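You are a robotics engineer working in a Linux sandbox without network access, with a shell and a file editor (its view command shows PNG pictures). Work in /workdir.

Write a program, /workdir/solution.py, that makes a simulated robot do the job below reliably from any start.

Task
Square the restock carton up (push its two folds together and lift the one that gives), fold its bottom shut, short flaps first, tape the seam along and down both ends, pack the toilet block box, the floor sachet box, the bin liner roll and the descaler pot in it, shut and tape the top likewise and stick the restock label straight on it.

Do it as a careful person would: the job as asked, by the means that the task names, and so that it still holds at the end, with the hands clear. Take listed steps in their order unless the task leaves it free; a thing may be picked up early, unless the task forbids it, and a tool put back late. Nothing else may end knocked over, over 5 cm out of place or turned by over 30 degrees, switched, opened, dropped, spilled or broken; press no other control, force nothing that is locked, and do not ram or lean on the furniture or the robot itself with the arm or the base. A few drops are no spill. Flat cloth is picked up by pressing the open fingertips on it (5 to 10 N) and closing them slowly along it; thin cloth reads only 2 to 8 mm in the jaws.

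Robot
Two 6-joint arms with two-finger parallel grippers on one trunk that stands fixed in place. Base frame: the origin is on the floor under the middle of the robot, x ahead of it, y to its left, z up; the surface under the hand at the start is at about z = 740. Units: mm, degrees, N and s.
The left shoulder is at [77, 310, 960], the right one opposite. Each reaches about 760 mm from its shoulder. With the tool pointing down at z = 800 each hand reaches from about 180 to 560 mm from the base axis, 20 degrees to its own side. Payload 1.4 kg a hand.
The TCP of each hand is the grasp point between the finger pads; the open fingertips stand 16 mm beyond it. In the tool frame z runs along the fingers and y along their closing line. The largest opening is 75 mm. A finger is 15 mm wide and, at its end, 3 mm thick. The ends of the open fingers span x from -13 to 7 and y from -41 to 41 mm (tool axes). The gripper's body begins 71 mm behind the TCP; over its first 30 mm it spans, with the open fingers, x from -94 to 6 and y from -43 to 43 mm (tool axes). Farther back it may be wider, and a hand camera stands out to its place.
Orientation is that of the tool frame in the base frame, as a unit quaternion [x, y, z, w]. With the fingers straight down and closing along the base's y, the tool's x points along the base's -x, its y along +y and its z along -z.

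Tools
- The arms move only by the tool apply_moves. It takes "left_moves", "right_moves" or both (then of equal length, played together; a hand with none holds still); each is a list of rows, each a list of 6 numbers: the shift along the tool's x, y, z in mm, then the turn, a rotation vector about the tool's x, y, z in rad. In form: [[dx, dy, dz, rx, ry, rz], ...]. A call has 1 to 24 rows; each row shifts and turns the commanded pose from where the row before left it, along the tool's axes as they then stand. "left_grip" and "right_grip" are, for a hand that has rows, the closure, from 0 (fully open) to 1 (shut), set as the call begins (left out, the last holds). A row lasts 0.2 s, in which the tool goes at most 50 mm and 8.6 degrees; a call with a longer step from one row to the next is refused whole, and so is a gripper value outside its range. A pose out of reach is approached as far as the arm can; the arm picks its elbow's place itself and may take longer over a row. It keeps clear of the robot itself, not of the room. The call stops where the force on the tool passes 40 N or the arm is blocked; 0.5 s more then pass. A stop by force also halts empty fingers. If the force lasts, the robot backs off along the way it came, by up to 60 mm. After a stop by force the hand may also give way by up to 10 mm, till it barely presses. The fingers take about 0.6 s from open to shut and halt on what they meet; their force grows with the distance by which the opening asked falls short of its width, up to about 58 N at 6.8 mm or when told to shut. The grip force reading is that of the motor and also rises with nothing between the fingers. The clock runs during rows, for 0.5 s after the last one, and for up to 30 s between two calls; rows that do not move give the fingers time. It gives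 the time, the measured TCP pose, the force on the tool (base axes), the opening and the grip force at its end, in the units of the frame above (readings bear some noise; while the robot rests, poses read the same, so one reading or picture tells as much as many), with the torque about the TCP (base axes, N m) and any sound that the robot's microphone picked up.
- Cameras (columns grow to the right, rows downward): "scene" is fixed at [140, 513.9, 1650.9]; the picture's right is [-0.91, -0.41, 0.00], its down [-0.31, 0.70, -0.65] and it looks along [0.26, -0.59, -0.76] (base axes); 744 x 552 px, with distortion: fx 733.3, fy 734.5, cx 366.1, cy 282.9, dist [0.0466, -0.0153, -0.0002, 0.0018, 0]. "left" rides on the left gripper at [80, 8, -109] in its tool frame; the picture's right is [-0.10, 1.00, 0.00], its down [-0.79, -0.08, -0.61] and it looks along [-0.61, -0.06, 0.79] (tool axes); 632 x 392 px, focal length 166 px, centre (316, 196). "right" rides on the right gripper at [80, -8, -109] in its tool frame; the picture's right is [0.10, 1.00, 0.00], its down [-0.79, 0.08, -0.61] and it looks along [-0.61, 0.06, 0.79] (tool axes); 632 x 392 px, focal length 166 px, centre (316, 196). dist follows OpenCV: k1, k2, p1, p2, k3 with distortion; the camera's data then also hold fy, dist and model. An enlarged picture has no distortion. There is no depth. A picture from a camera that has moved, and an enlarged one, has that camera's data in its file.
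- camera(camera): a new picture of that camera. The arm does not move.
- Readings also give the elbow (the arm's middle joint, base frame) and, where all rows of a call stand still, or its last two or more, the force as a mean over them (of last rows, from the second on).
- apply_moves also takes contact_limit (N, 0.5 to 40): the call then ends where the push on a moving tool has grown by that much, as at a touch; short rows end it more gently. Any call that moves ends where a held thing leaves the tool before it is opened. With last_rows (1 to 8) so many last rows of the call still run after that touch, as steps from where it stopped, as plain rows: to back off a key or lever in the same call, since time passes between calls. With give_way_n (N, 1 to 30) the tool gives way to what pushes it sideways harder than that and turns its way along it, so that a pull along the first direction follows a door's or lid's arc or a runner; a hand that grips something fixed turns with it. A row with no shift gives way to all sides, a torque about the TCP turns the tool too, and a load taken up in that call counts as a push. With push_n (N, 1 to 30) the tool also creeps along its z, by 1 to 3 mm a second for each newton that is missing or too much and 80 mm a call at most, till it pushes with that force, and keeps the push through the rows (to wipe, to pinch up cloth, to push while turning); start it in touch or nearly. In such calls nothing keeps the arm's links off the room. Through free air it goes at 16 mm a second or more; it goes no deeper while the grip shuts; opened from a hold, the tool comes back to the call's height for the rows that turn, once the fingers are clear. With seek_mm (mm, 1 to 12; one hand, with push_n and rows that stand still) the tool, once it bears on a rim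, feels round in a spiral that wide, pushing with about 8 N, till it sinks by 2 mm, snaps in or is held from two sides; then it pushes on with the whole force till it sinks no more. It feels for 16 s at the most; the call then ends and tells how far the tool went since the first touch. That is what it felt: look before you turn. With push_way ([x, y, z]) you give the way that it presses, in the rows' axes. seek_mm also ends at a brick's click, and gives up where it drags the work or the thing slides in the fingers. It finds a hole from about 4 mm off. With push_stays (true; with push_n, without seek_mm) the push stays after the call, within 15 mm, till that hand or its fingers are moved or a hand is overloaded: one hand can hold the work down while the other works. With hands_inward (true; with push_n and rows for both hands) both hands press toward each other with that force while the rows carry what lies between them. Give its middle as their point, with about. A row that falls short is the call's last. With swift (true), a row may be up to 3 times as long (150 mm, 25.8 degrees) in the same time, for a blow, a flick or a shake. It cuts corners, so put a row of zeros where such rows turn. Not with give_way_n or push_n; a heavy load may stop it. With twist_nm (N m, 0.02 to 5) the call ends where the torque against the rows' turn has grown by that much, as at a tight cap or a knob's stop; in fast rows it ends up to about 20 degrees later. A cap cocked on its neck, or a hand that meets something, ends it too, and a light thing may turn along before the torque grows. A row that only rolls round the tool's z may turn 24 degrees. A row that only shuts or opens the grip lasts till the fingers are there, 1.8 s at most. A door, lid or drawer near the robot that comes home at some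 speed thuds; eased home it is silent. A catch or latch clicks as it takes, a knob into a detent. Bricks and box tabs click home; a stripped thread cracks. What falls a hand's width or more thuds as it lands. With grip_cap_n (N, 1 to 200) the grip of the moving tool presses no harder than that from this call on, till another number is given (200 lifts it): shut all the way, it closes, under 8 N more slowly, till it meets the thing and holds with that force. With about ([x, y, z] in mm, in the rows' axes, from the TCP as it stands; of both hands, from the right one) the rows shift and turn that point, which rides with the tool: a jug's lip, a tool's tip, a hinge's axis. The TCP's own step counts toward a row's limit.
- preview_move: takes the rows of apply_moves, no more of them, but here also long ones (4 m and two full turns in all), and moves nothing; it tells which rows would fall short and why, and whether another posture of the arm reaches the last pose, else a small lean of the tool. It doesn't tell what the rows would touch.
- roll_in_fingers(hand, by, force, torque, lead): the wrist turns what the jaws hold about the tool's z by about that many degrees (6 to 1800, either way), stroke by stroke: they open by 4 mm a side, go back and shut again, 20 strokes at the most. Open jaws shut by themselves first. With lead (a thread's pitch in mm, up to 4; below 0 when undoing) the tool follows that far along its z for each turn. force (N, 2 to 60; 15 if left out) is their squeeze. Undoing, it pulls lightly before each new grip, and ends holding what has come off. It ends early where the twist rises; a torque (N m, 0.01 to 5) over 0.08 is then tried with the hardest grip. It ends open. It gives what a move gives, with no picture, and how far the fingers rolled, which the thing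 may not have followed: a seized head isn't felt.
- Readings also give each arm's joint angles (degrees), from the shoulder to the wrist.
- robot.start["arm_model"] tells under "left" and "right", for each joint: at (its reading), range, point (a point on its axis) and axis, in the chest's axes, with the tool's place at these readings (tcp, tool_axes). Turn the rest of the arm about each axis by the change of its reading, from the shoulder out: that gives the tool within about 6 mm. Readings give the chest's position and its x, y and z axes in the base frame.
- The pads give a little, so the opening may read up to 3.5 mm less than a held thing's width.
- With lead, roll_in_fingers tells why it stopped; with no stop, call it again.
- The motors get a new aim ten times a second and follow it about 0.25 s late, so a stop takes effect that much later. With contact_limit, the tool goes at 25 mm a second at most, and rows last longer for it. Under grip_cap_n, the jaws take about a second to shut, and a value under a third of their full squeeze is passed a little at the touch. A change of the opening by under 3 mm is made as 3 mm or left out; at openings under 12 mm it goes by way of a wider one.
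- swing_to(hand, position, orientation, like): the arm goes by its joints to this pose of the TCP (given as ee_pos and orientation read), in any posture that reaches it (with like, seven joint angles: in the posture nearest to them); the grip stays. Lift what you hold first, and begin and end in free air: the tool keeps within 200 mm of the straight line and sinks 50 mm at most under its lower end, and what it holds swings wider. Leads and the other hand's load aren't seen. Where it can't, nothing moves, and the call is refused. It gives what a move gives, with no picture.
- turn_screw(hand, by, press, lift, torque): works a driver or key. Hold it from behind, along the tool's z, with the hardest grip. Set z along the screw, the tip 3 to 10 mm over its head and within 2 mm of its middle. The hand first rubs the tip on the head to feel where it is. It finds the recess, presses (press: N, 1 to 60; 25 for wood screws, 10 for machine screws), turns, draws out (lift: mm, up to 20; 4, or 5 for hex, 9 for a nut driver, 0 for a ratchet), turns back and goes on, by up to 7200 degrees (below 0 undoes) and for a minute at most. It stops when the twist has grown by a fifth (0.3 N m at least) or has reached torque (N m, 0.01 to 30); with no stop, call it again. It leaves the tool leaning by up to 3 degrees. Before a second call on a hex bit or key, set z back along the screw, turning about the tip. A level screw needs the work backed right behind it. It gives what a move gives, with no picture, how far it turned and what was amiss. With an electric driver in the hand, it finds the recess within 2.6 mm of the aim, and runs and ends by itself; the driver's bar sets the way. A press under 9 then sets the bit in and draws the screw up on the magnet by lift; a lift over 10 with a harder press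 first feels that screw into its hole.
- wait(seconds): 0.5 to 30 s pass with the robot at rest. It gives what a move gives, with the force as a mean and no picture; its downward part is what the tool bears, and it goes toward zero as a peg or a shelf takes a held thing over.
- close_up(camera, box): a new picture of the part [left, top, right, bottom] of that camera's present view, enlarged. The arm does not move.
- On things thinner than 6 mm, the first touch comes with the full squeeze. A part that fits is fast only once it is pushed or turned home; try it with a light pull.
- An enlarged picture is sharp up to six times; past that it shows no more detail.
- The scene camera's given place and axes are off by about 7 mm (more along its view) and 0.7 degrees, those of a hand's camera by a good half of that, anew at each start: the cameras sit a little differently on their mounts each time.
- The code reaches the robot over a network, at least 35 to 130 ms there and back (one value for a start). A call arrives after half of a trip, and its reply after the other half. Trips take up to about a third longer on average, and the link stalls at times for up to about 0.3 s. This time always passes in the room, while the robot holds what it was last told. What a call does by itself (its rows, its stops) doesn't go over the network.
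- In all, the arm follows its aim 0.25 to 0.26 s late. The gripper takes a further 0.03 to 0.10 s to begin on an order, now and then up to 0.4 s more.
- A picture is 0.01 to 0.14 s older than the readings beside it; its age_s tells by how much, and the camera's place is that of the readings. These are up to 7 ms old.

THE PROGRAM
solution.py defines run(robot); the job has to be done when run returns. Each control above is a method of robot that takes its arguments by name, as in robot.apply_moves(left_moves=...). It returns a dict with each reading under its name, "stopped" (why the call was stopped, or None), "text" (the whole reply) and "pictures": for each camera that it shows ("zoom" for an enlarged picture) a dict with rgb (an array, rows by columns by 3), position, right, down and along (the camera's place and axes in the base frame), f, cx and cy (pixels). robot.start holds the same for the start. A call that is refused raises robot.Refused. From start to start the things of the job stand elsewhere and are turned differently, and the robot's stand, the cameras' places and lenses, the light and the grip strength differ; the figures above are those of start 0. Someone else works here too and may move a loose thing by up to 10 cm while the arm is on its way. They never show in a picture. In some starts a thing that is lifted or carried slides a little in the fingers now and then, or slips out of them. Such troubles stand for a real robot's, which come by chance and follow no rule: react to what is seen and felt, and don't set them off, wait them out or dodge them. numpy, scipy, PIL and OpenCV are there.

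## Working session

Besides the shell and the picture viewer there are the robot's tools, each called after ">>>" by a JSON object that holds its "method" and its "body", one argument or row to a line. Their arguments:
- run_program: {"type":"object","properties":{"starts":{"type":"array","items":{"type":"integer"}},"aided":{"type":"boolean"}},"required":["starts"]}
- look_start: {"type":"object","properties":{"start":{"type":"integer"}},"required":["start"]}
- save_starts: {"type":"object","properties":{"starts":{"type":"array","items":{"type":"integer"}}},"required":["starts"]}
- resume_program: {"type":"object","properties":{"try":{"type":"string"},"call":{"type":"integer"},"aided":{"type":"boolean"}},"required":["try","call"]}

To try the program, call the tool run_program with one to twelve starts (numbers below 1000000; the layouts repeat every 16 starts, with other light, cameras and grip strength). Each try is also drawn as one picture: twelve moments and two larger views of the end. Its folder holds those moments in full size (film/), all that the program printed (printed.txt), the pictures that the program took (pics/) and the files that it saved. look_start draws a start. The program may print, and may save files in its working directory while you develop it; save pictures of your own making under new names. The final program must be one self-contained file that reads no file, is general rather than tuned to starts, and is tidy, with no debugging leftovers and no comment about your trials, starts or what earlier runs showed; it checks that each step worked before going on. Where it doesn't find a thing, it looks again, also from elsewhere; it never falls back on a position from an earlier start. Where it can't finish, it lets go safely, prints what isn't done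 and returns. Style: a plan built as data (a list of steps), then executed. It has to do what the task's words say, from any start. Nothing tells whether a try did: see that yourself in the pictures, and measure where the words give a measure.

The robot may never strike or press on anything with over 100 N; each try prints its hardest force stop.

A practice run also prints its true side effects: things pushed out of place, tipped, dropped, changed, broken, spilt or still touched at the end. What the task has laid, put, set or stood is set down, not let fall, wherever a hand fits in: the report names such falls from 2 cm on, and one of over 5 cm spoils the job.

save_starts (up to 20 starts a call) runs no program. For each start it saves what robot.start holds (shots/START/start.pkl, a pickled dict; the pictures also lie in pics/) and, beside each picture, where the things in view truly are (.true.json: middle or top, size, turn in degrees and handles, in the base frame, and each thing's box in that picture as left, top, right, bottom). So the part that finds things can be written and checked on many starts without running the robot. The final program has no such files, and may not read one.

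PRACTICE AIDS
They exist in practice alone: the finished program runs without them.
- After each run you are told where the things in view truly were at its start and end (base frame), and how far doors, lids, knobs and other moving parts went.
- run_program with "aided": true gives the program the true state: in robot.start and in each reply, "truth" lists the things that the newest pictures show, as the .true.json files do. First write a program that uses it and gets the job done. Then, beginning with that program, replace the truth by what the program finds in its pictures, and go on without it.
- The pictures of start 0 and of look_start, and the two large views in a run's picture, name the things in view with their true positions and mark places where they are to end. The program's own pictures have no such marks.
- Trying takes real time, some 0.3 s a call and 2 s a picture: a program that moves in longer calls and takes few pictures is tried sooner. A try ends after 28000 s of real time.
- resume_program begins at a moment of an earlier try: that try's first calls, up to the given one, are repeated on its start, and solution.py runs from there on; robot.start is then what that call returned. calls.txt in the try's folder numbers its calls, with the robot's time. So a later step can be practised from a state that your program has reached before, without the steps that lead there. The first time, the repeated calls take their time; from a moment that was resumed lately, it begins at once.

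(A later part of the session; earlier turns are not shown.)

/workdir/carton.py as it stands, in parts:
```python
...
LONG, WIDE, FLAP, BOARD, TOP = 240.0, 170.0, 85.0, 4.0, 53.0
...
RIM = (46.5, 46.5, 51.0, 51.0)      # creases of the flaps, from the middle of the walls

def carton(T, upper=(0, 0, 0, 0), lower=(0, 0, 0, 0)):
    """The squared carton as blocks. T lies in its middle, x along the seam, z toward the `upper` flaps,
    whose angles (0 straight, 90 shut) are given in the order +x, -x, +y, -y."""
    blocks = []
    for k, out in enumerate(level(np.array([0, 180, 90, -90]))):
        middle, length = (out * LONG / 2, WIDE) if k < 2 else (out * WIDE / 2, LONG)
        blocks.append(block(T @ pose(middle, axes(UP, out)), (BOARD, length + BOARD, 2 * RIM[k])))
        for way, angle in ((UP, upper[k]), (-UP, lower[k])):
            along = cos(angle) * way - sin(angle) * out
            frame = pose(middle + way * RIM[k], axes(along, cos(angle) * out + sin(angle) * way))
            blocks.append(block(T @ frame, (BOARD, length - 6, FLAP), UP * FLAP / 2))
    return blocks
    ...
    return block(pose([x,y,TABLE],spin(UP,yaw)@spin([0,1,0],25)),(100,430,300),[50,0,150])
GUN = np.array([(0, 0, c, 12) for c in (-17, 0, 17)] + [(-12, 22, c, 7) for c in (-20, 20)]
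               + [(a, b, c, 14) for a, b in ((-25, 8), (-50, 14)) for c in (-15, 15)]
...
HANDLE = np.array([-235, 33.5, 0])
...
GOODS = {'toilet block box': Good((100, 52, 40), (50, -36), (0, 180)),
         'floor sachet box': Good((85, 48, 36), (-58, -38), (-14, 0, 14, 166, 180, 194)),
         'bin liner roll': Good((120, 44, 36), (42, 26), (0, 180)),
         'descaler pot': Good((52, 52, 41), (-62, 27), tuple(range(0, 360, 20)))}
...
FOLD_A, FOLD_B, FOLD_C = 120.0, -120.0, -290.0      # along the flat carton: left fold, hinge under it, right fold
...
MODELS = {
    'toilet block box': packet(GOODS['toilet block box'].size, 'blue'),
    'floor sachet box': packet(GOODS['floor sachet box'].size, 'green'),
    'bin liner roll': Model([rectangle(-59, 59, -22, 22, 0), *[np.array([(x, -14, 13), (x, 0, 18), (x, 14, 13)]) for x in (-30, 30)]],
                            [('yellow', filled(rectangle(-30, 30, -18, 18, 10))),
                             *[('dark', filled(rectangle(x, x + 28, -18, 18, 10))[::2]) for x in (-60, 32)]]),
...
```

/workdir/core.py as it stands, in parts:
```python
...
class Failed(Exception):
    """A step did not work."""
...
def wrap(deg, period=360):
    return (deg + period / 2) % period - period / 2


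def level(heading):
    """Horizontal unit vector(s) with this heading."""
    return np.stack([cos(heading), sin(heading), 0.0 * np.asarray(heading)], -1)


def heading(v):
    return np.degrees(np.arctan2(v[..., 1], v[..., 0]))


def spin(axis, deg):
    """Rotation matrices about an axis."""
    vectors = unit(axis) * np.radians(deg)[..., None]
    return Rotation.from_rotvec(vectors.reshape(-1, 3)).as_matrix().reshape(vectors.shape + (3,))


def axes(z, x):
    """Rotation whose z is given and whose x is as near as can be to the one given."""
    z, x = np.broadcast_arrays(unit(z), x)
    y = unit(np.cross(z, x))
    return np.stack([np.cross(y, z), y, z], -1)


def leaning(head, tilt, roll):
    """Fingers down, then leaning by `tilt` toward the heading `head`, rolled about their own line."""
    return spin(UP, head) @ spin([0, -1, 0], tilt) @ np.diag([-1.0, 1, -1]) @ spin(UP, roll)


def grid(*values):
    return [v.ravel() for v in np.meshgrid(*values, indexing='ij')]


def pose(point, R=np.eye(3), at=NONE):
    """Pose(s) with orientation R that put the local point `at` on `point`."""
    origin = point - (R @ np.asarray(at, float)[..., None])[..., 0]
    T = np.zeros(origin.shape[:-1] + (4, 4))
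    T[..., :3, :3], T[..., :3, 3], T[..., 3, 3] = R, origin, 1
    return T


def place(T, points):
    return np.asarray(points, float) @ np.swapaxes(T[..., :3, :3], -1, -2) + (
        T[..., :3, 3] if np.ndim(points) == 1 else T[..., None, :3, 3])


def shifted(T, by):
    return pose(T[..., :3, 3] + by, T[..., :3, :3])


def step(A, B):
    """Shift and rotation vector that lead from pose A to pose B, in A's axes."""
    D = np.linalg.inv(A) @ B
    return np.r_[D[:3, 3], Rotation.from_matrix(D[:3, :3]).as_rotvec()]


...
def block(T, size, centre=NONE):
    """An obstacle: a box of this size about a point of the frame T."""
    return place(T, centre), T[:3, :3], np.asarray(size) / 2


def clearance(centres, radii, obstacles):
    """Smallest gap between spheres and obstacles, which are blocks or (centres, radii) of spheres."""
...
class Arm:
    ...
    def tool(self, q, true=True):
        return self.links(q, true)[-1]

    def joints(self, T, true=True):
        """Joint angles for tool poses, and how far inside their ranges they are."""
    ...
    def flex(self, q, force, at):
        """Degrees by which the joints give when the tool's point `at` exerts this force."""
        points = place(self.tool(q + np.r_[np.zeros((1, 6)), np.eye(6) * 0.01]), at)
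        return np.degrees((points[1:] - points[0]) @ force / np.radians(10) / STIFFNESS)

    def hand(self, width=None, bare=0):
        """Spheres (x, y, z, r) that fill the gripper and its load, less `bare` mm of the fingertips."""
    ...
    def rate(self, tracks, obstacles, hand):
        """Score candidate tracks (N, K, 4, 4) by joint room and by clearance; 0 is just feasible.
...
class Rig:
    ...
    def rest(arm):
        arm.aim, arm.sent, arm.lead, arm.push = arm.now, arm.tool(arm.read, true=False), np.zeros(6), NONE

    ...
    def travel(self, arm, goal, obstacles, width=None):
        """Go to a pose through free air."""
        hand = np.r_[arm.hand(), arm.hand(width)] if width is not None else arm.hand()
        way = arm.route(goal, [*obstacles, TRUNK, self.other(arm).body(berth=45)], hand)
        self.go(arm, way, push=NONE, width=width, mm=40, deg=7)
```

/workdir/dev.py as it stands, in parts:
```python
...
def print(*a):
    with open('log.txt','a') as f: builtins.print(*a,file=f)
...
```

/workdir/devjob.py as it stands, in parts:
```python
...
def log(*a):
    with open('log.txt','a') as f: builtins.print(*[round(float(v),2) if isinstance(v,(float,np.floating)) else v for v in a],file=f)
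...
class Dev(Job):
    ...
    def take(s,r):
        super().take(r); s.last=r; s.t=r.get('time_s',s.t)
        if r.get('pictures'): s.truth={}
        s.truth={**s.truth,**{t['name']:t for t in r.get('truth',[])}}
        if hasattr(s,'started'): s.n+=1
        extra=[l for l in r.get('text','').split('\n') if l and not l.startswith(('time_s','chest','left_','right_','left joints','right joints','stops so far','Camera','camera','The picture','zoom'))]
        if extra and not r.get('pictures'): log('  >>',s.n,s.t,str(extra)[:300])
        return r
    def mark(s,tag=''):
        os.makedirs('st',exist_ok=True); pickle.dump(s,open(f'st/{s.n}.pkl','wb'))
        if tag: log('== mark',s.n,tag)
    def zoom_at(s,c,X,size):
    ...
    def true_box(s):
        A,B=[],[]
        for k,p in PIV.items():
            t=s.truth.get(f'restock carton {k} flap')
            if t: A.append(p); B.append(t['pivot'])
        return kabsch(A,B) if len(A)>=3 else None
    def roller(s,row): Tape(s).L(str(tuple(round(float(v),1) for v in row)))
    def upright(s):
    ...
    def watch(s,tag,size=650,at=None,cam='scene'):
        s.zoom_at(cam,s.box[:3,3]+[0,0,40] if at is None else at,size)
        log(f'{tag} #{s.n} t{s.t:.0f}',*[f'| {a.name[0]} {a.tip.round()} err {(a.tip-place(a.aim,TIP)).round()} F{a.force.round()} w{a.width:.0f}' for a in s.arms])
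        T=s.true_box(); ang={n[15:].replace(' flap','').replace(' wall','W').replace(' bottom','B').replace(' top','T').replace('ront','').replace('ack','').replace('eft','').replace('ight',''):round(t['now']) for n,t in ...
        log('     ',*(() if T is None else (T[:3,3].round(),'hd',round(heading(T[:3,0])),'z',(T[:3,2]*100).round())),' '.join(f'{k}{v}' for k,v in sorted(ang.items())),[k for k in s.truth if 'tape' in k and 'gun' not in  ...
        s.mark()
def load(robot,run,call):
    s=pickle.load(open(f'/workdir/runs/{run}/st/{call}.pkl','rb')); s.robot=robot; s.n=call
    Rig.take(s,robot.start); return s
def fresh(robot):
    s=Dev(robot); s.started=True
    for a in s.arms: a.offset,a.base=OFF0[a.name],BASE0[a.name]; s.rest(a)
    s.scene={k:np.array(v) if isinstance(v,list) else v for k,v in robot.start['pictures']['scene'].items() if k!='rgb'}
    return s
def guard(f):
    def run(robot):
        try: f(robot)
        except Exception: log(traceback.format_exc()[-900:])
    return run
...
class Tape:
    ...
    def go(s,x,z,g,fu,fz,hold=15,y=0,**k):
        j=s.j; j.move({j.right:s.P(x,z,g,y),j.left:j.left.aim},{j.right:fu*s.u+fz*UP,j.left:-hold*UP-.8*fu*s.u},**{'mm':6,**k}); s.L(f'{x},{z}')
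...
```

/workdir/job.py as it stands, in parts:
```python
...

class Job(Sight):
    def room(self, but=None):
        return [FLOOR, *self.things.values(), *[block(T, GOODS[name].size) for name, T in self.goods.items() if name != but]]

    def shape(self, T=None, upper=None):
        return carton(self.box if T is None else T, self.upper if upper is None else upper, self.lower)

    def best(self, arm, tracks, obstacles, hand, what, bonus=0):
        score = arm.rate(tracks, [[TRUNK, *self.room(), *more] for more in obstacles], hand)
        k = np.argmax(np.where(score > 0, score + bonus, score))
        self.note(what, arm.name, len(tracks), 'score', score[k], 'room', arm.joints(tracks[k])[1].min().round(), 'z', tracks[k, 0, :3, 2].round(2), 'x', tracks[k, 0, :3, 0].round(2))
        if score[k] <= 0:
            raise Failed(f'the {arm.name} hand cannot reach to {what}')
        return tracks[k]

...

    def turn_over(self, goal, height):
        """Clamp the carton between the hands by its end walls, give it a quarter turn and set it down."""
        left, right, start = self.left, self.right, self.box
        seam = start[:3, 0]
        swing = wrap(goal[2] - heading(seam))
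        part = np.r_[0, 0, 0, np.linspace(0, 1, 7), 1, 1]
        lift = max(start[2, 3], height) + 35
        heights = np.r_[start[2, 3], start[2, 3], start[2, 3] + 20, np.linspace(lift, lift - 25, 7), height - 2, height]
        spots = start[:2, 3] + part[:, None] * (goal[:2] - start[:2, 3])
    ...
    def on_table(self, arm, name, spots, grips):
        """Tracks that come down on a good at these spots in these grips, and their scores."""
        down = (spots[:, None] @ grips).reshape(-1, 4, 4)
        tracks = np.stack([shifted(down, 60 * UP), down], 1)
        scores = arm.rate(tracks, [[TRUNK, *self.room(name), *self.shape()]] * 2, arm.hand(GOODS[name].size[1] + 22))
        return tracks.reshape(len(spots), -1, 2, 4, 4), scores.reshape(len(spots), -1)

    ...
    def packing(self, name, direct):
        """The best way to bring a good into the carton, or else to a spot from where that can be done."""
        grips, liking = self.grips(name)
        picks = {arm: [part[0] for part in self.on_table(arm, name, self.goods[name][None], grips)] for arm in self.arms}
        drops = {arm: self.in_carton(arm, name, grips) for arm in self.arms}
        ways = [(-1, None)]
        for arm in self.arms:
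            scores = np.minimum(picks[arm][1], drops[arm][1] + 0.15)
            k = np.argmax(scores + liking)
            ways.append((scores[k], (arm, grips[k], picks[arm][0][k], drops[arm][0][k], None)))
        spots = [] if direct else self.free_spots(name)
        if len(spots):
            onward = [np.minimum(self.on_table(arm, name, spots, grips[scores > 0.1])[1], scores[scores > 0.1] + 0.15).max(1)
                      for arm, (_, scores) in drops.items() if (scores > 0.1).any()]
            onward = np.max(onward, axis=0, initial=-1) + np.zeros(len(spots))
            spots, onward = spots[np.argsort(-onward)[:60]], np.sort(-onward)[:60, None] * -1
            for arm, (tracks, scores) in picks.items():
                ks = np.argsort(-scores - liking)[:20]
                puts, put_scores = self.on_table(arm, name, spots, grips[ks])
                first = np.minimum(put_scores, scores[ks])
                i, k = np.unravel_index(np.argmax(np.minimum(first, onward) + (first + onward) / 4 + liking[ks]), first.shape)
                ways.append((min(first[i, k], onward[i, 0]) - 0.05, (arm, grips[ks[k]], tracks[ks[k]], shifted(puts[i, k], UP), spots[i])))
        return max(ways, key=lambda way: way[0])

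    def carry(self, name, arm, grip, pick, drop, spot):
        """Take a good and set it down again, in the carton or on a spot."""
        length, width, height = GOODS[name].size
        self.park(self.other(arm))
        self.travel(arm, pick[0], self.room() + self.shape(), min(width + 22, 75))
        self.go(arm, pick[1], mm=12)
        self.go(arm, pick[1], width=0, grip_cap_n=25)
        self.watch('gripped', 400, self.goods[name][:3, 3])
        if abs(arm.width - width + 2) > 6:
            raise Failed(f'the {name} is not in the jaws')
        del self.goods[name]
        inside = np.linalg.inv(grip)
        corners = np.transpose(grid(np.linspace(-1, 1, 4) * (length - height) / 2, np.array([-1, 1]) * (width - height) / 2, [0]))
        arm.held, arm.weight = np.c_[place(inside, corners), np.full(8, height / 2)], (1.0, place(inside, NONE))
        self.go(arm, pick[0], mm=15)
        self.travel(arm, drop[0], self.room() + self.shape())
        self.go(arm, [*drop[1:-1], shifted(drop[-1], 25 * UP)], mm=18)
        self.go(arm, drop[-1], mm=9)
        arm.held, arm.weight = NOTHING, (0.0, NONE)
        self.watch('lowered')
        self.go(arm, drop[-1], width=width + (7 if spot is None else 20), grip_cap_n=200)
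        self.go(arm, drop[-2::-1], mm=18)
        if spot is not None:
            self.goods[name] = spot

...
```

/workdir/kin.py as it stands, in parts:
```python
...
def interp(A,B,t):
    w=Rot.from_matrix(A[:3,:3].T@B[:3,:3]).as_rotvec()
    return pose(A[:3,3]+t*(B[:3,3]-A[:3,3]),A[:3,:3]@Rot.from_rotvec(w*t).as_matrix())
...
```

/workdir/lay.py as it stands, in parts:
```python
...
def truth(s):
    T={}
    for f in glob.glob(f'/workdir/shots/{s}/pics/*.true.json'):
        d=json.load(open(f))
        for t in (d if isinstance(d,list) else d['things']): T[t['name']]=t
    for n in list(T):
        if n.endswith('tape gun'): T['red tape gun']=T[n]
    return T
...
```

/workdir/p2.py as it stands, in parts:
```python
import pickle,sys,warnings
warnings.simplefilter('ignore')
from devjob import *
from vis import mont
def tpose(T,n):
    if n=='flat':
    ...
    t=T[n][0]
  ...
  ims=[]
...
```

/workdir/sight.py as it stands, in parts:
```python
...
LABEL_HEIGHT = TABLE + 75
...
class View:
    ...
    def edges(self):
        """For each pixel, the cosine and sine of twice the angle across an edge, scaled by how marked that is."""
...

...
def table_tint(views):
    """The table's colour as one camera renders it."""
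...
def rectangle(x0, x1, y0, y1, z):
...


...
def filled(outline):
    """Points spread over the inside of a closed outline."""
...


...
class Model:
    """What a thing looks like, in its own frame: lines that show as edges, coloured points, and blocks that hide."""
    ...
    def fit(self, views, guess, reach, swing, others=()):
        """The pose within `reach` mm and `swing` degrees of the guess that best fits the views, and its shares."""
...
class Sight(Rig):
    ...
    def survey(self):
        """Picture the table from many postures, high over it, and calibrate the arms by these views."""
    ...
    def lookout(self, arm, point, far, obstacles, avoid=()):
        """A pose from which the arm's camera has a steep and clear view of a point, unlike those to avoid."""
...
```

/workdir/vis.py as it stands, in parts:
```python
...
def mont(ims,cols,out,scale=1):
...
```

```bash
cd /workdir && python3 - <<'E'
s=open('carton.py').read()
a=s.index('def carton(T'); b=s.index('GUN = np.array')
s=s[:a]+'''def carton(T, upper=(0, 0, 0, 0), lower=(0, 0, 0, 0), corner=90):
    """The opened carton as blocks. T lies in its middle, x along the seam, z toward the `upper` flaps,
    whose angles (0 straight, 90 shut) are given in the order +x, -x, +y, -y."""
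    blocks = []
    for k, out in enumerate(level(np.array([corner - 90, corner + 90, 90, -90]))):
        middle = (-1) ** k * (level(0) * LONG if k < 2 else level(corner) * WIDE) / 2
        length = WIDE if k < 2 else LONG
        blocks.append(block(T @ pose(middle, axes(UP, out)), (BOARD, length + BOARD, 2 * RIM[k])))
        for way, angle in ((UP, upper[k]), (-UP, lower[k])):
            along = cos(angle) * way - sin(angle) * out
            frame = pose(middle + way * RIM[k], axes(along, cos(angle) * out + sin(angle) * way))
            blocks.append(block(T @ frame, (BOARD, length - 6, FLAP), UP * FLAP / 2))
    return blocks


def carton_model(T, upper, lower, corner):
    """The look of the opened carton, lying or standing on the table as T says."""
    blocks = carton(np.eye(4), upper, lower, corner)
    faces = [centre + rectangle(-y, y, -z, z, side * x)[:, [2, 0, 1]] @ R.T for centre, R, (x, y, z) in blocks for side in (-1, 1)]
    x, y = grid(*[np.arange(-210, 211, 35)] * 2)
    ground = place(np.linalg.inv(T), np.c_[T[0, 3] + x, T[1, 3] + y, 0 * x + TABLE])
    ground = ground[clearance(ground[:, None], 0, blocks) < 110]
    return Model(faces, [('card', np.concatenate([filled(face)[::2] for face in faces])), ('table', ground)], blocks)


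FLOOR = block(pose([500, 0, TABLE - 500]), (3000, 3000, 1000))
'''+s[b:]
s+='''
SOLIDS = {  # size, centre and slant of the blocks that fill each thing
    **{name: [(good.size, NONE, 0)] for name, good in GOODS.items()},
    'label': [((120, 118, 75), (0, 26, -38.5), 0), ((91, 26, 1), (0, -45, -1), 0)],
    'tape gun': [((104, 104, 50), (-105, 59, -4), 0), ((125, 24, 44), (-235, 33.5, -7), 0), ((64, 40, 54), (-20, 8, -2), 0)],
    'flat carton': [((410, 270, 9), (-85, 0, 2), 0)],
    'leaflet': [((424, 332, 60), (0, 0, -31), 54)],
    'table': [((100, 3000, 2000), (385, 0, 0), 0)]}
SEARCH = {  # where a thing is sought at first: middle, heading, and how far off each may be
    'table': ((580, -260, TABLE), -15, (160, 200), 40),
    'leaflet': ((680, -300, TABLE + 132.6), -100, (240, 280), 50),
    'label': ((660, 50, LABEL_HEIGHT), -100, (180, 260), 80),
    'tape gun': ((500, -600, TABLE + 29), 0, (330, 220), 70),
    'flat carton': ((440, -150, TABLE + 2), 85, (180, 220), 70),
    **{name: ((460, 130, TABLE + good.size[2] / 2), 0, (280, 300), 180 * (good.size[0] > good.size[1])) for name, good in GOODS.items()}}
'''
open('carton.py','w').write(s)

s=open('job.py').read()
a=s.index('class Job(Sight):'); b=s.index('    def best(self')
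s=s[:a]+'''class Scene(Sight):
    """The robot with what it knows of the things on the table."""

    def __init__(self, robot):
        super().__init__(robot)
        self.at = {}
        self.upper = self.lower = (0, 0, 0, 0)
        self.corner = 90

    @property
    def box(self):
        return self.at['carton']

    @box.setter
    def box(self, T):
        self.at['carton'] = T

    def room(self, *but):
        """The table and all things on it but the opened carton and those named, as obstacles."""
        return [FLOOR] + [block(T @ pose(NONE, spin([1, 0, 0], slant)), size, centre) for name, T in self.at.items()
                          if name not in but for size, centre, slant in SOLIDS.get(name, ())]

    def shape(self, T=None, upper=None):
        if 'carton' not in self.at:
            return []
        return carton(self.box if T is None else T, self.upper if upper is None else upper, self.lower, self.corner)

    def model(self, name):
        return carton_model(self.box, self.upper, self.lower, self.corner) if name == 'carton' else MODELS[name]

    def locate(self, name, views, reach, swing):
        """Fit a thing to the views, near where it is thought to be; False if they do not bear it out."""
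        others = self.room(name)[1:] + (self.shape() if name != 'carton' else [])
        T, shares = self.model(name).fit(views, self.at[name], reach, swing, others)
        self.sighted(name, views, T, shares)
        good = shares[0] > 0.35 and shares[1] > 0.15 if name in ('table', 'carton') else shares[0] > 0.55 and shares[1] > 0.25
        if good:
            self.at[name] = T
        return good

    def outline(self, name):
        return place(self.at[name], self.model(name).edges[::3])

    def look(self, name, reach=30, swing=12, arms=None):
        """Bring a camera to a thing and find it; if need be from other sides and farther afield."""
        rays, views = [], []
        for attempt in range(4):
            points = self.outline(name)
            far = 150 + 0.55 * np.ptp(points, axis=0).max() + 0.5 * reach
            plans = {arm: self.lookout(arm, points.mean(0), far, self.room() + self.shape(), rays) for arm in arms or self.arms}
            arm = max(plans, key=lambda arm: plans[arm][2])
            if plans[arm][2] > -5:
                rays.append(plans[arm][1])
                self.travel(arm, plans[arm][0], self.room() + self.shape())
            views = views[-2:] + self.glance(points, reach)
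            if views and self.locate(name, views, reach, swing):
                return
            reach, swing = max(reach, 130), max(swing, 45)
        raise Failed(f'the {name} is not to be found')

    def take_stock(self):
        """Calibrate the arms and find all things."""
        views = self.survey()
        for name, (middle, turn, reach, swing) in SEARCH.items():
            self.at[name] = pose(np.array(middle), spin(UP, turn))
            if not self.locate(name, views[::2] if name in GOODS else views, reach, swing):
                self.look(name, max(reach), swing)


class Job(Scene):
'''+s[b:]
a=s.index('    def turn_over(self')
s=s[:a]+'''    def squaring(self, flat):
        """For each hand: tracks along which it could open a flat carton, the point that does it, and their scores."""
        along, near = flat[:3, 0], flat[:3, 1]
        inward, away, flip = grid([20, 26, 34], np.arange(-10, 51, 6), [1, -1])
        arc = np.array([0, 30, 60, 90, 115, 140])
        paths = {self.left: [[FOLD_A + 3, 0, 1]] * 2, self.right: np.c_[FOLD_B - 175 * cos(arc), 0 * arc, 7 + 165 * sin(arc)]}
        plans = {}
        for arm, path in paths.items():
            way = -UP - arm.side * np.outer(np.tan(np.radians(inward)), along) - np.outer(np.tan(np.radians(away)), near)
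            point = TIP - np.outer(flip, [0, 20, 0]) * (arm is self.right)
            tracks = pose(place(flat, path), axes(way, flip[:, None] * near)[:, None], point[:, None])
            scores = arm.rate(tracks, [[TRUNK, *self.room('flat carton')]] * len(path), arm.hand(40 * (arm is self.right), 35))
            k = np.argmax(np.where(scores > 0, scores.clip(None, 1.1) - np.abs(away - 16) / 80 - np.abs(inward - 20 - 6 * (arm is self.left)) / 50, scores - 1))
            plans[arm] = tracks[k], point[k], scores[k]
            self.note('square', arm.name, 'score', scores[k], inward[k], away[k], flip[k])
        return plans

    def settle(self, arm, point, rounds=2):
        """Correct for the joints' friction, till the tool's working point is at this place."""
        for _ in range(rounds):
            miss = point - place(arm.now, arm.point)
            if np.abs(miss).max() > 0.8:
                self.go(arm, shifted(arm.aim, miss.clip(-6, 6)))

    def square_up(self):
        """Push the two folds together, lift the one that gives, and bend the walls over till they stay square."""
        left, right, flat = self.left, self.right, self.at['flat carton']
        along = flat[:3, 0]
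        plans = self.squaring(flat)
        turns = {arm: track[0, :3, :3] for arm, (track, _, _) in plans.items()}
        right.point = plans[right][1]
        folds = {left: place(flat, [FOLD_A + 2, 0, 0]), right: place(flat, [FOLD_C - 2, 0, 0])}

        def tips(out, up):
            return {arm: pose(folds[arm] + arm.side * out * along + up * UP, turns[arm], arm.point) for arm in self.arms}

        def arc(angles, lower=0):
            angles, lower = np.asarray(angles), np.asarray(lower)
            return pose(folds[right] + np.outer(172 - 172 * cos(angles) - lower / 2, along) + np.outer(172 * sin(angles) + rise - lower, UP), turns[right], right.point)

        def span():
            return np.linalg.norm(left.tip - place(right.now, right.point))

        for arm in self.arms:
            self.travel(arm, tips(18, 60)[arm], self.room(), 40 * (arm is right))
        self.move(tips(18, 0), mm=10)
        self.move(tips(18, -1), {arm: -3 * UP for arm in self.arms})
        for arm in self.arms:
            folds[arm][2] = place(arm.now, arm.point)[2]
        self.note('table', *folds.values())
        for rise in (8, 10, 6.5, 12, 5):
            self.move({left: tips(18, 0)[left], right: tips(18, rise + 4)[right]}, {left: -UP, right: NONE})
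            self.move({left: tips(0, 0)[left], right: tips(6, rise)[right]}, mm=6)
            self.settle(right, folds[right] - 4 * along + rise * UP)
            self.watch(f'in {rise}', 300, folds[right], 'right')
            hold = {arm: arm.aim for arm in self.arms}
            self.move(hold, {left: -10 * along - 2 * UP, right: 10 * along})
            shut = span()
            self.move(hold, {left: -23 * along - 2 * UP, right: 23 * along})
            self.watch('squeezed', 600, flat[:3, 3] - 85 * along)
            self.note(place(right.now, right.point) - folds[right], shut, span())
            self.go(right, shifted(right.aim, 16 * UP), mm=3)
            self.move({left: [left.aim] * 3, right: arc([10, 19, 28])}, {left: -10 * along - 2 * UP, right: 10 * along - 2 * UP}, mm=8)
            self.watch('lifted', 600, flat[:3, 3] - 85 * along)
            self.note(shut, span())
            if span() < shut - 6:
                break
            self.move({left: [left.aim] * 3, right: arc([19, 10, 0])}, mm=8)
            self.move({left: left.aim, right: right.aim}, {left: -UP, right: NONE})
        else:
            raise Failed('the flat carton does not give')
        angles = np.arange(35, 91, 5)
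        forces = np.interp(angles, [35, 60, 90], [7, 4, 3])[:, None] * along
        self.move({left: [left.aim] * len(angles), right: arc(angles, np.interp(angles, [35, 80], [0, 16]))},
                  {left: -forces - 2 * UP, right: forces - 3 * UP}, mm=15)
        self.watch('square', 600, flat[:3, 3] + 80 * UP)
        self.move({left: left.aim, right: right.aim}, {left: NONE, right: along - 12 * UP})
        self.go(left, [shifted(left.aim, 25 * along + 15 * UP), shifted(left.aim, 150 * along + 170 * UP)])
        self.watch('pressed', 600, flat[:3, 3] + 80 * UP)
        self.go(right, shifted(arc(np.arange(95, 141, 5), 16), -10 * along), push=-5 * UP, mm=10)
        self.watch('over', 600, flat[:3, 3] + 80 * UP)
        self.go(right, shifted(arc(np.arange(135, 84, -5), 16), -10 * along), push=-2 * UP, mm=15)
        self.go(right, [shifted(right.aim, 25 * UP - 8 * along), shifted(right.aim, 55 * UP - 50 * along)], push=NONE, mm=12)
        right.point = TIP
        del self.at['flat carton']
        self.box, self.corner = pose(place(flat, [-31, 0, WIDE / 2 - 1]), axes(flat[:3, 1], along)), 79
        self.watch('free')

'''+s[a:]
s=s.replace("self.room(name)","self.room(name)").replace("self.goods[name]","self.at[name]")
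open('job.py','w').write(s)

s=open('devjob.py').read()
a=s.index('def fresh(robot)'); b=s.index('def guard')
s=s[:a]+'''def fresh(robot,cache=True):
    import time
    s=Dev(robot); s.started=True
    s.scene={k:np.array(v) if isinstance(v,list) else v for k,v in robot.start['pictures']['scene'].items() if k!='rgb'}
    f='/workdir/sv/c%s.pkl'%os.getcwd().split('start')[-1]
    if cache and os.path.exists(f):
        cal,s.at=pickle.load(open(f,'rb'))
        for a,c in zip(s.arms,cal): a.offset,a.base,a.lens,a.tint,a.eye,a.focal=c; s.rest(a)
    else:
        t=time.process_time(); s.take_stock(); log('stock',s.t,'cpu',time.process_time()-t)
        pickle.dump(([(a.offset,a.base,a.lens,a.tint,a.eye,a.focal) for a in s.arms],s.at),open(f,'wb'))
    return s
'''+s[b:]
s=s.replace("    def roller(s,row)",'''    def true_pose(s,n):
        if n=='carton':
            T=s.true_box()
            if T is None: return None
            return T
        if n=='flat carton':
            t=s.truth.get('restock carton'); return t and pose(np.array(t['centre']),spin(UP,t['yaw']+180.))
        t=next((t for k,t in s.truth.items() if k.endswith({'label':'restock label'}.get(n,n))),None)
        if not t: return None
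        return pose(np.array(t['handles'][0]),spin(UP,t['yaw']),HANDLE) if 'gun' in n else pose(np.array(t['centre']),spin(UP,t['yaw']))
    def sighted(s,name,views,T,shares):
        Q=s.true_pose(name); s.ns=getattr(s,'ns',0)+1
        log('  see',s.ns,name,len(views),T[:3,3].round(),round(heading(T[:3,0])),(shares*100).round(),*(() if Q is None else ('ERR',(T-Q)[:3,3].round(),round(wrap(heading(T[:3,0])-heading(Q[:3,0]),180),1))))
        if len(views)<8: os.makedirs('see',exist_ok=True); pickle.dump(dict(name=name,views=views,guess=s.at[name],T=T,Q=Q,upper=s.upper,lower=s.lower,corner=s.corner,truth=s.truth,at=s.at),open(f'see/{s.ns}.pkl','wb'))
    def roller(s,row)''')
s=s.replace("        if r.get('pictures'): s.truth={}\n","        if r.get('pictures') and not getattr(s,'pictured',0): s.truth={}\n        s.pictured=bool(r.get('pictures'))\n")
s=s.replace("except Exception: log(traceback.format_exc()[-900:])","except Exception: log(traceback.format_exc()[-700:])")
open('devjob.py','w').write(s)
E
cat > solution.py <<'E'
import sys; sys.path.insert(0,'/workdir')
from devjob import *
@guard
def run(robot):
    j=fresh(robot); j.mark('stock')
    j.square_up(); j.mark('squared')
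    j.look('carton'); j.look('carton',arms=[j.left]); j.look('carton',arms=[j.right]); j.mark('seen')
E
cat > ghost.py <<'E'
"""kinematic ghost of the Job, for planning studies"""
import sys,numpy as np,builtins,pickle
sys.path.insert(0,'/workdir')
from job import *
np.set_printoptions(precision=1,suppress=True,linewidth=200)
class Ghost(Job):
    def __init__(s,L=None):
        s.take=lambda r:r; s.rest=lambda a:None
        Job.__init__(s,type('R',(),{'start':{}})); del s.rest
        s.scores=[]; s.last={'text':'snap'}; s.loud=False
        for a in s.arms:
            a.read=a.joints(pose([300,400*a.side,1000],leaning(0,15,0)))[0]; a.width=40; s.rest(a)
            a.eye=pose([80,8*a.side,-109],axes([-.605,-.06*a.side,.794],[-.098*a.side,.995,0])); a.focal=166
        if L is not None: s.at=pickle.load(open('/workdir/sv/at.pkl','rb'))[L]
    def note(s,*a):
        if 'score' in a: s.scores.append((a[0],a[1][0],round(float(a[a.index('score')+1]),2)))
        if s.loud: print('  ',*a)
    def watch(s,*a,**k): pass
    roller=sighted=watch
    def glance(s,*a,**k): return [0]
    def locate(s,*a,**k): return True
    def move(s,tracks,push=None,width=None,**k):
        for a,t in tracks.items():
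            t=np.reshape(t,(-1,4,4)); q,room=a.joints(t)
            if room.min()<3: s.scores.append(('LOW',a.name[0],round(float(room.min()),1)))
            a.aim=t[-1]; a.read=q[-1]-a.offset
            if width and a in width: a.width=width[a] if 'grip_cap_n' not in k else 47
E
cat > p7.py <<'E'
from p2 import *
import time
out={}
for L in range(16):
    arms,views,T=pickle.load(open(f'sv/{L}.pkl','rb'))
    for a in arms: a.tint=table_tint([v for v in views if v.arm is a])
    s=Scene.__new__(Scene); s.at={}; o=[]
    s.sighted=lambda n,v,T,sh:o.append(f'{n[:3]} {sh[0]*100:.0f} {sh[1]*100:.0f}')
    t=time.time()
    for name,(middle,turn,reach,swing) in SEARCH.items():
        s.at[name]=pose(np.array(middle),spin(UP,turn))
        if not s.locate(name,views[::2] if name in GOODS else views,reach,swing): o.append('FAIL')
    print(L,'|'.join(o),round(time.time()-t),flush=True); out[L]=s.at
pickle.dump(out,open('sv/at.pkl','wb'))
E
python3 p7.py
```

```text
0 tab 59 46|lea 96 40|lab 93 68|tap 84 52|fla 90 42|toi 94 65|flo 92 65|bin 87 29|des 95 73 26
1 tab 63 45|lea 93 42|lab 93 63|tap 85 56|fla 91 45|toi 91 53|flo 93 55|bin 92 47|des 96 70 26
2 tab 42 35|lea 96 41|lab 94 67|tap 85 51|fla 82 46|toi 90 62|flo 93 57|bin 90 47|des 95 70 26
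3 tab 59 39|lea 88 43|lab 94 66|tap 85 57|fla 88 42|toi 84 63|flo 93 62|bin 90 54|des 97 75 27
4 tab 65 42|lea 98 45|lab 93 70|tap 87 59|fla 90 48|toi 93 65|flo 98 69|bin 88 45|des 95 64 26
5 tab 51 48|lea 92 39|lab 92 65|tap 85 59|fla 65 40|toi 91 63|flo 93 63|bin 88 32|des 96 71 25
6 tab 65 49|lea 97 44|lab 94 73|tap 82 53|fla 93 50|toi 92 64|flo 91 64|bin 88 55|des 97 67 26
7 tab 66 47|lea 96 45|lab 92 68|tap 88 57|fla 93 50|toi 91 78|flo 92 65|bin 92 52|des 98 70 25
8 tab 58 41|lea 96 43|lab 94 63|tap 88 57|fla 84 40|toi 87 57|flo 93 62|bin 86 47|des 96 75 25
9 tab 67 42|lea 97 41|lab 93 67|tap 78 47|fla 93 48|toi 82 54|flo 91 57|bin 90 49|des 97 63 25
10 tab 65 45|lea 94 42|lab 95 68|tap 86 57|fla 93 40|toi 81 54|flo 92 53|bin 90 45|des 96 67 25
11 tab 64 40|lea 90 43|lab 92 63|tap 85 55|fla 92 47|toi 90 51|flo 93 53|bin 88 42|des 97 69 25
12 tab 64 50|lea 96 43|lab 93 69|tap 83 56|fla 90 43|toi 91 57|flo 94 55|bin 88 41|des 98 71 25
13 tab 65 45|lea 97 46|lab 92 66|tap 85 55|fla 91 45|toi 87 61|flo 93 58|bin 85 46|des 97 70 25
14 tab 61 41|lea 90 44|lab 94 66|tap 87 57|fla 88 42|toi 83 52|flo 89 57|bin 90 52|des 94 71 25
15 tab 61 44|lea 93 41|lab 94 62|tap 75 49|fla 91 44|toi 85 56|flo 93 72|bin 88 42|des 96 68 25
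```

```bash
cd /workdir && cat > g1.py <<'E'
from ghost import *
for L in range(16):
    g=Ghost(L); n=[]; g.note=lambda *a:n.append(f'{a[1][0]} {a[3]:.2f} {a[4:]}'.replace('np.int64',''))
    g.squaring(g.at['flat carton']); print(L,*n,'table',g.at['table'][:2,3],round(heading(g.at['table'][:3,0])),'leaflet',g.at['leaflet'][:2,3],round(heading(g.at['leaflet'][:3,0])))
E
python3 g1.py
```

```text
0 l 1.68 ((26), (14), (1)) r 2.08 ((20), (14), (1)) table [ 550.8 -222.8] 0 leaflet [ 777.8 -258. ] -91
1 l 1.22 ((26), (20), (1)) r 1.53 ((20), (44), (1)) table [ 652.4 -170. ] 0 leaflet [ 864.5 -216.2] -90
2 l 0.77 ((20), (32), (1)) r 2.08 ((20), (14), (1)) table [ 551.8 -171. ] 0 leaflet [ 696.4 -145.1] -95
3 l 1.23 ((26), (14), (1)) r 1.15 ((20), (14), (1)) table [ 552.7 -120.3] 0 leaflet [ 704.4 -140.9] -92
4 l 1.61 ((26), (20), (1)) r 1.46 ((20), (14), (1)) table [ 600.6 -221.8] 0 leaflet [ 815.1 -324.9] -96
5 l 1.35 ((26), (26), (1)) r -1.00 ((20), (8), (1)) table [ 410. -301.] -45 leaflet [ 491.5 -483.4] -135
6 l 1.15 ((20), (26), (1)) r 1.08 ((20), (44), (1)) table [ 653.8 -221.3] 0 leaflet [ 880.  -278.8] -92
7 l 1.87 ((26), (14), (1)) r 2.08 ((20), (14), (1)) table [ 602.7 -120.2] 0 leaflet [ 831.6 -146.2] -90
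8 l 1.45 ((26), (14), (1)) r 1.19 ((20), (26), (1)) table [ 649.4 -272.6] 0 leaflet [ 807.6 -238.2] -90
9 l 1.06 ((20), (26), (1)) r 2.05 ((20), (26), (1)) table [ 654.8 -321.1] 0 leaflet [ 879.1 -354.3] -91
10 l 1.67 ((26), (14), (1)) r -1.00 ((20), (32), (1)) table [ 601.4 -321.1] 0 leaflet [ 816.4 -363.2] -84
11 l 1.80 ((26), (14), (1)) r 1.80 ((20), (20), (1)) table [ 649.6 -269.1] 0 leaflet [ 787.3 -299.6] -97
12 l 0.01 ((20), (38), (1)) r 1.27 ((20), (14), (1)) table [ 602.7 -320.6] 0 leaflet [ 829.6 -354.2] -91
13 l 1.19 ((26), (8), (1)) r 2.03 ((20), (14), (1)) table [ 602.2 -220.4] 0 leaflet [ 829.2 -251.2] -90
14 l 1.28 ((26), (14), (1)) r 1.10 ((20), (8), (1)) table [ 502.  -169.8] 0 leaflet [ 725.2 -263. ] -88
15 l 1.07 ((26), (32), (1)) r 2.08 ((20), (14), (1)) table [ 552.6 -220.4] 0 leaflet [ 768.  -229.7] -95
```

>>> {"method": "run_program", "body": {
  "starts": [0,9],
  "aided": true
}}

```text
start 0: the program ran to its end; ended at 129 s after 81 calls; force stops 0; side effects: none; picture: runs/054_start0/film.png
truly, at the start (base frame, mm): restock carton middle [420.0, -135.0, 742.0], turned -90.0 degrees; toilet block box middle [415.0, 100.0, 760.0], turned 28.0 degrees; restock carton inside top [375.0, -135.0, 828.0], turned -90.0 degrees; floor sachet box middle [458.0, 237.0, 758.0], turned 58.0 degrees; bin liner roll middle [613.0, -26.0, 758.0], turned -118.0 degrees; descaler pot middle [323.0, 236.0, 760.0], turned -176.0 degrees; restock label middle [595.0, 115.0, 815.0], turned -90.0 degrees; restock carton back bottom flap middle [326.0, -305.0, 752.0], turned to 0.0 degrees (shut 90.0, open 0.0); red tape gun middle [449.0, -571.0, 769.0], turned 10.0 degrees; restock carton back wall middle [420.0, -305.0,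 752.0], turned to 178.0 degrees (shut 90.0, open 0.0); restock carton back top flap middle [514.0, -305.0, 752.0], turned to 0.0 degrees (shut 90.0, open 0.0); restock carton front bottom flap middle [326.0, -135.0, 742.0], turned to 0.0 degrees (shut 90.0, open 0.0)
truly, at the end (base frame, mm): restock carton middle [421.0, -176.0, 742.0], turned -88.0 degrees; toilet block box middle [415.0, 100.0, 760.0], turned 28.0 degrees; restock carton inside top [376.0, -177.0, 828.0], turned -88.0 degrees; floor sachet box middle [458.0, 237.0, 758.0], turned 58.0 degrees; bin liner roll middle [613.0, -26.0, 758.0], turned -118.0 degrees; descaler pot middle [323.0, 236.0, 760.0], turned -176.0 degrees; restock label middle [595.0, 115.0, 815.0], turned -90.0 degrees; restock carton right wall middle [425.0, -309.0, 828.0], turned to 82.4 degrees (shut 90.0, open 0.0); restock carton left wall middle [417.0, -65.0, 828.0], turned to 82.4 degrees (shut 90.0, open 0.0); restock carton right bottom flap middle [335.0, -311.0, 828.0], turned to -0.0 degrees (shut 90.0, open 0.0); restock carton left top flap middle [507.0, -62.0, 828.0], turned to 0.0 degrees (shut 90.0, open 0.0); restock carton left bottom flap middle [327.0, -68.0, 828.0], turned to 0.0 degrees (shut 90.0, open 0.0); restock carton back wall middle [422.0, -198.0, 914.0], turned to 97.6 degrees (shut 90.0, open 0.0); restock carton back bottom flap middle [328.0, -201.0, 914.0], turned to 0.0 degrees (shut 90.0, open 0.0); restock carton right top flap middle [515.0, -306.0, 828.0], turned to -0.0 degrees (shut 90.0, open 0.0); restock carton back top flap middle [515.0, -195.0, 914.0], turned to 0.0 degrees (shut 90.0, open 0.0)
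truly, parts that move: restock carton back bottom flap turns from 90 (shut) to 0 (open) degrees: 0 at the start, 0 to 0 on the way, 0 at the end; restock carton back wall turns from 90 (shut) to 0 (open) degrees: 178 at the start, 45 to 178 on the way, 97.6 at the end; restock carton back top flap turns from 90 (shut) to 0 (open) degrees: 0 at the start, 0 to 0 on the way, 0 at the end; restock carton front bottom flap turns from 90 (shut) to 0 (open) degrees: 0 at the start, 0 to 0.1 on the way, 0.1 at the end; restock carton left bottom flap turns from 90 (shut) to 0 (open) degrees: 0 at the start, 0 to 0 on the way, 0 at the end; restock carton left wall turns from 90 (shut) to 0 (open) degrees: 2 at the start, 2 to 135 on the way, 82.4 at the end; restock carton front top flap turns from 90 (shut) to 0 (open) degrees: 0 at the start, 0 to 0.1 on the way, 0.1 at the end; restock carton left top flap turns from 90 (shut) to 0 (open) degrees: 0 at the start, 0 to 0 on the way, 0 at the end

start 9: the program ran to its end; ended at 110 s after 61 calls; force stops 0; side effects: restock carton back is still touched; restock carton left is still touched; picture: runs/054_start9/film.png
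truly, at the start (base frame, mm): restock carton middle [520.0, -235.0, 742.0], turned -90.0 degrees; toilet block box middle [388.0, -42.0, 760.0], turned -91.0 degrees; restock carton inside top [475.0, -235.0, 828.0], turned -90.0 degrees; floor sachet box middle [515.0, -21.0, 758.0], turned 132.0 degrees; bin liner roll middle [508.0, 161.0, 758.0], turned -145.0 degrees; descaler pot middle [609.0, 25.0, 760.0], turned 66.0 degrees; restock label middle [695.0, 15.0, 815.0], turned -90.0 degrees; restock carton left bottom flap middle [430.0, -200.0, 749.0], turned to 0.0 degrees (shut 90.0, open 0.0); restock carton front bottom flap middle [426.0, -235.0, 742.0], turned to 0.0 degrees (shut 90.0, open 0.0); restock carton left wall middle [520.0, -200.0, 749.0], turned to 2.0 degrees (shut 90.0, open 0.0); restock carton back bottom flap middle [426.0, -405.0, 752.0], turned to 0.0 degrees (shut 90.0, open 0.0); restock carton back wall middle [520.0, -405.0, 752.0], turned to 178.0 degrees (shut 90.0, open 0.0); restock carton left top flap middle [610.0, -200.0, 749.0], turned to 0.0 degrees (shut 90.0, open 0.0); restock carton front top flap middle [614.0, -235.0, 742.0], turned to 0.0 degrees (shut 90.0, open 0.0); restock carton back top flap middle [614.0, -405.0, 752.0], turned to 0.0 degrees (shut 90.0, open 0.0)
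truly, at the end (base frame, mm): restock carton middle [521.0, -235.0, 742.0], turned -90.0 degrees; toilet block box middle [388.0, -42.0, 760.0], turned -91.0 degrees; restock carton inside top [476.0, -235.0, 828.0], turned -90.0 degrees; floor sachet box middle [515.0, -21.0, 758.0], turned 132.0 degrees; bin liner roll middle [508.0, 161.0, 758.0], turned -145.0 degrees; descaler pot middle [609.0, 25.0, 760.0], turned 66.0 degrees; restock label middle [695.0, 15.0, 815.0], turned -90.0 degrees; restock carton right wall middle [522.0, -440.0, 745.0], turned to 2.0 degrees (shut 90.0, open 0.0); restock carton left wall middle [520.0, -200.0, 749.0], turned to 2.0 degrees (shut 90.0, open 0.0); restock carton back wall middle [522.0, -405.0, 752.0], turned to 178.0 degrees (shut 90.0, open 0.0); restock carton right bottom flap middle [432.0, -441.0, 745.0], turned to -0.0 degrees (shut 90.0, open 0.0); restock carton left bottom flap middle [430.0, -201.0, 749.0], turned to 0.0 degrees (shut 90.0, open 0.0); restock carton right top flap middle [612.0, -439.0, 745.0], turned to -0.0 degrees (shut 90.0, open 0.0); restock carton left top flap middle [610.0, -199.0, 749.0], turned to 0.0 degrees (shut 90.0, open 0.0); restock carton back bottom flap middle [428.0, -406.0, 752.0], turned to 0.0 degrees (shut 90.0, open 0.0); restock carton back top flap middle [616.0, -404.0, 752.0], turned to 0.0 degrees (shut 90.0, open 0.0)
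truly, parts that move: restock carton left bottom flap turns from 90 (shut) to 0 (open) degrees: 0 at the start, 0 to 0 on the way, 0 at the end; restock carton front bottom flap turns from 90 (shut) to 0 (open) degrees: 0 at the start, 0 to 0 on the way, 0 at the end; restock carton left wall turns from 90 (shut) to 0 (open) degrees: 2 at the start, 2 to 2 on the way, 2 at the end; restock carton back bottom flap turns from 90 (shut) to 0 (open) degrees: 0 at the start, 0 to 0 on the way, 0 at the end; restock carton back wall turns from 90 (shut) to 0 (open) degrees: 178 at the start, 178 to 178 on the way, 178 at the end; restock carton left top flap turns from 90 (shut) to 0 (open) degrees: 0 at the start, 0 to 0 on the way, 0 at the end; restock carton front top flap turns from 90 (shut) to 0 (open) degrees: 0 at the start, 0 to 0 on the way, 0 at the end; restock carton back top flap turns from 90 (shut) to 0 (open) degrees: 0 at the start, 0 to 0 on the way, 0 at the end
```

```bash
cd /workdir && cat > last.sh <<'E'
#!/bin/bash
# last.sh START [fromline] : log of the newest run of that start
d=$(ls -d /workdir/runs/*_start$1 | tail -1); echo $d; tail -n +${2:-1} $d/log.txt | grep -v "^  see [1-9] " | sed 's/\[ */[/g; s/\. /  /g; s/\.\]/]/g; s/  */ /g' | cut -c1-${W:-230}; tail -5 $d/printed.txt
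E
cat > pic.py <<'E'
"""pic.py START first last [cols scale]: montage of the watch pictures of the newest run"""
import sys,glob,os
from vis import *
d=sorted(glob.glob(f'/workdir/runs/*_start{sys.argv[1]}'))[-1]
a=sys.argv[2:]; fs=[f for f in sorted(glob.glob(d+'/w/*.png')) if int(a[0])<=int(os.path.basename(f)[:4])<=int(a[1])]
ims=[]
for f in fs:
    i=np.array(Image.open(f).convert('RGB')); cv2.putText(i,os.path.basename(f)[:-4].lstrip('0'),(5,35),0,1.2,(0,255,255),2); ims.append(i)
mont(ims,int(a[2]) if len(a)>2 else 4,'v/a.png',float(a[3]) if len(a)>3 else .5)
E
python3 - <<'E'
s=open('/workdir/devjob.py').read()
s=s.replace("        s.zoom_at(cam,s.box[:3,3]+[0,0,40] if at is None else at,size)\n","""        r=s.zoom_at(cam,s.box[:3,3]+[0,0,40] if at is None else at,size)
        os.makedirs('w',exist_ok=True); cv2.imwrite(f'w/{s.n:04d} {tag}.png',r['pictures']['zoom']['rgb'][...,::-1])
""")
open('/workdir/devjob.py','w').write(s)
E
./last.sh 0; ./last.sh 9
```

```text
/workdir/runs/054_start0
stock 54.9 cpu 27.95
== mark 48 stock
 square left score 1.63 26 14 1
 square right score 1.92 20 14 1
 table [421.8 -13.2 743 ] [418.1 -427.1 746.7]
in 8 #56 t97 | l [421 -4 744] err [-1 9 1] F[-2 4 4] w0 | r [418 -412 761] err [-2 0 -2] F[3 -2 -4] w40
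 [420 -243 721] hd 90 z [100 -0 -0] bB0 bT0 bW178 lB0 lT0 lW2 rB0 rT0 rW2 
squeezed #59 t100 | l [422 -22 750] err [0 -9 6] F[-4 22 3] w0 | r [417 -399 765] err [-3 14 1] F[3 -23 -1] w42
 [420 -202 715] hd 90 z [100 -0 -0] bB0 bT0 bW178 fB0 fT0 lB0 lT0 lW2 
 [-1.4 9.7 10.5] 403.27 395.37
lifted #62 t104 | l [421 -18 746] err [-1 -5 3] F[-0 9 2] w0 | r [417 -381 840] err [-2 7 -2] F[-2 -7 -1] w40
 [423 -207 778] hd 87 z [100 -1 -9] bB0 bT0 bW151 fB0 fT0 lB0 lT0 lW29 rB0 
 403.27 391.85
square #64 t108 | l [421 -16 744] err [-1 -3 1] F[-1 2 4] w0 | r [421 -238 926] err [1 6 9] F[1 -2 7] w40
 [425 -137 830] hd 90 z [100 -1 0] bB0 bT0 bW90 fB0 fT0 lB0 lT0 lW90 rB0 
pressed #67 t112 | l [421 136 913] err [-2 -1 -0] F[-4 1 -2] w0 | r [421 -240 926] err [1 4 8] F[1 0 15] w40
 [425 -137 828] hd 90 z [100 -1 -0] bB0 bT0 bW90 fB0 fT0 lB0 lT0 lW90 rB0 
over #69 t116 | l [422 137 914] err [-2 -0 1] F[-1 0 -2] w0 | r [418 -148 876] err [-3 -25 20] F[-2 -10 22] w40
 [420 -114 786] hd 91 z [100 2 0] bB0 bT0 bW45 fB0 fT0 lW135 rB0 rT0 rW135 
free #72 t123 | l [422 137 914] err [-1 -0 1] F[-0 -1 -3] w0 | r [417 -318 970] err [-2 1 -2] F[-8 4 -4] w40
 [421 -188 827] hd 91 z [100 2 -1] bB0 bT0 bW98 fB0 lB0 lT0 lW82 rB0 
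== mark 72 squared
 see 10 carton 2 [428 -192 826] 92 [72 26] ERR [6 -2 -2] -0.3
 see 11 carton 2 [427 -193 826] 93 [73 19] ERR [6 -6 -2] 1.5
 see 12 carton 2 [423 -189 826] 91 [74 17] ERR [2 -2 -2] -0.7
== mark 81 seen
/workdir/runs/054_start9
stock 57.9 cpu 27.39
== mark 48 stock
 square left score 1.03 20 26 1
 square right score 1.3 20 26 1
 table [518.6 -113.2 746.5] [516.6 -527.2 742.7]
in 8 #59 t106 | l [519 -104 748] err [1 9 1] F[-6 7 3] w0 | r [516 -512 759] err [-1 0 -4] F[6 -6 -2] w40
 [520 -343 721] hd 90 z [100 -0 0] bB0 bT0 bW178 lB0 lT0 lW2 rB0 rT0 rW2 
 >> 61 110.3 ['stopped in row 6 (left hand): the arm was blocked (hand on something outside); the commanded pose is now the measured one']
Traceback (most recent call last):
 File "/workdir/devjob.py", line 86, in run
 try: f(robot)
 ~^^^^^^^
 File "solution.py", line 6, in run
 j.square_up(); j.mark('squared')
 ~~~~~~~~~~~^^
 File "/workdir/job.py", line 148, in square_up
 self.move(hold, {left: -23 * along - 2 * UP, right: 23 * along})
 ~~~~~~~~~^^^^^^^^^^^^^^^^^^^^^^^^^^^^^^^^^^^^^^^^^^^^^^^^^^^^^^^
 File "/workdir/core.py", line 368, in move
 raise Failed(f"the robot stopped: {reply['stopped'] or 'a pose was out of reach'}")
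core.Failed: the robot stopped: stopped in row 6 (left hand): the arm was blocked (hand on something outside); the commanded pose is now the measured one
```

```bash
cd /workdir && tail -5 runs/054_start9/calls.txt | cut -c1-400; python3 - <<'E'
from devjob import *
for run,n in(('054_start0',59),('054_start0',69),('054_start9',59)):
    j=pickle.load(open(f'runs/{run}/st/{n}.pkl','rb'))
    for a in j.arms:
        al=j.at['flat carton'][:3,0]
        g=a.flex(a.q,-a.side*23*al,a.point); T=a.tool(a.q+g)
        print(run,a.name,'q',a.q,'give',g,step(a.now,T)*[1,1,1,57,57,57],np.linalg.norm(step(a.now,T)[:3]),'sent-read',a.joints(a.sent,true=False)[0]-a.read)
E
```

```text
57 105.6 s apply_moves
58 106.4 s apply_moves
59 106.5 s close_up
60 108.0 s apply_moves
61 110.3 s apply_moves
054_start0 left q [ 33.9  44.7 101.    7.8  75.8  39.1] give [  5.8  -1.9  -3.6 -14.5 -14.    4.6] [  -0.5 -129.5  -24.3   24.1   -1.3    7.1] 131.7593533264883 sent-read [  5.3  -0.   -3.4 -12.7 -13.1   4.3]
054_start0 right q [-24.2  45.2  92.8  38.9  65.  -20.9] give [  6.3   1.4   2.6  11.6 -18.7   5. ] [ 37.8 110.3   8.7 -22.2   9.9   8.5] 116.93887339436263 sent-read [  5.7   0.9   2.1  11.4 -16.7   4.9]
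054_start0 left q [ 12.9  16.9 101.7  42.4  68.2  19.1] give [  5.8  -0.2  -1.1  -5.8 -17.4   4.7] [ 16.4 -90.2  -4.2  19.4   4.    3.6] 91.8157495851364 sent-read [-0.3 -0.4 -0.7  0.3 -0.4 -0.5]
054_start0 right q [14.3 24.8 97.7 39.8 78.7 20.3] give [  6.2  -0.4  -1.4  -7.4 -19.3   5.2] [ 12.1 106.7 -14.5 -22.3   2.3  -3.6] 108.39455449152811 sent-read [ 2.   5.3  2.6 -5.1 -2.   1.2]
054_start9 left q [40.3 66.4 56.9 26.5 92.9 43.8] give [  7.4  -2.3  -3.4 -17.4 -15.1   4.9] [  14.8 -162.6  -60.    29.8   -1.3    2.6] 173.95051407334998 sent-read [ 0.6  1.9 -0.9 -0.1 -0.4  0.8]
054_start9 right q [-32.8  67.4  51.   49.8  60.6 -25.2] give [  7.8   1.9   2.8  15.4 -17.5   5.2] [ 39.6 136.9  22.3 -24.   12.3  11.2] 144.29717537439709 sent-read [ 0.4 -1.1  0.3 -0.1  0.8  0.7]
```

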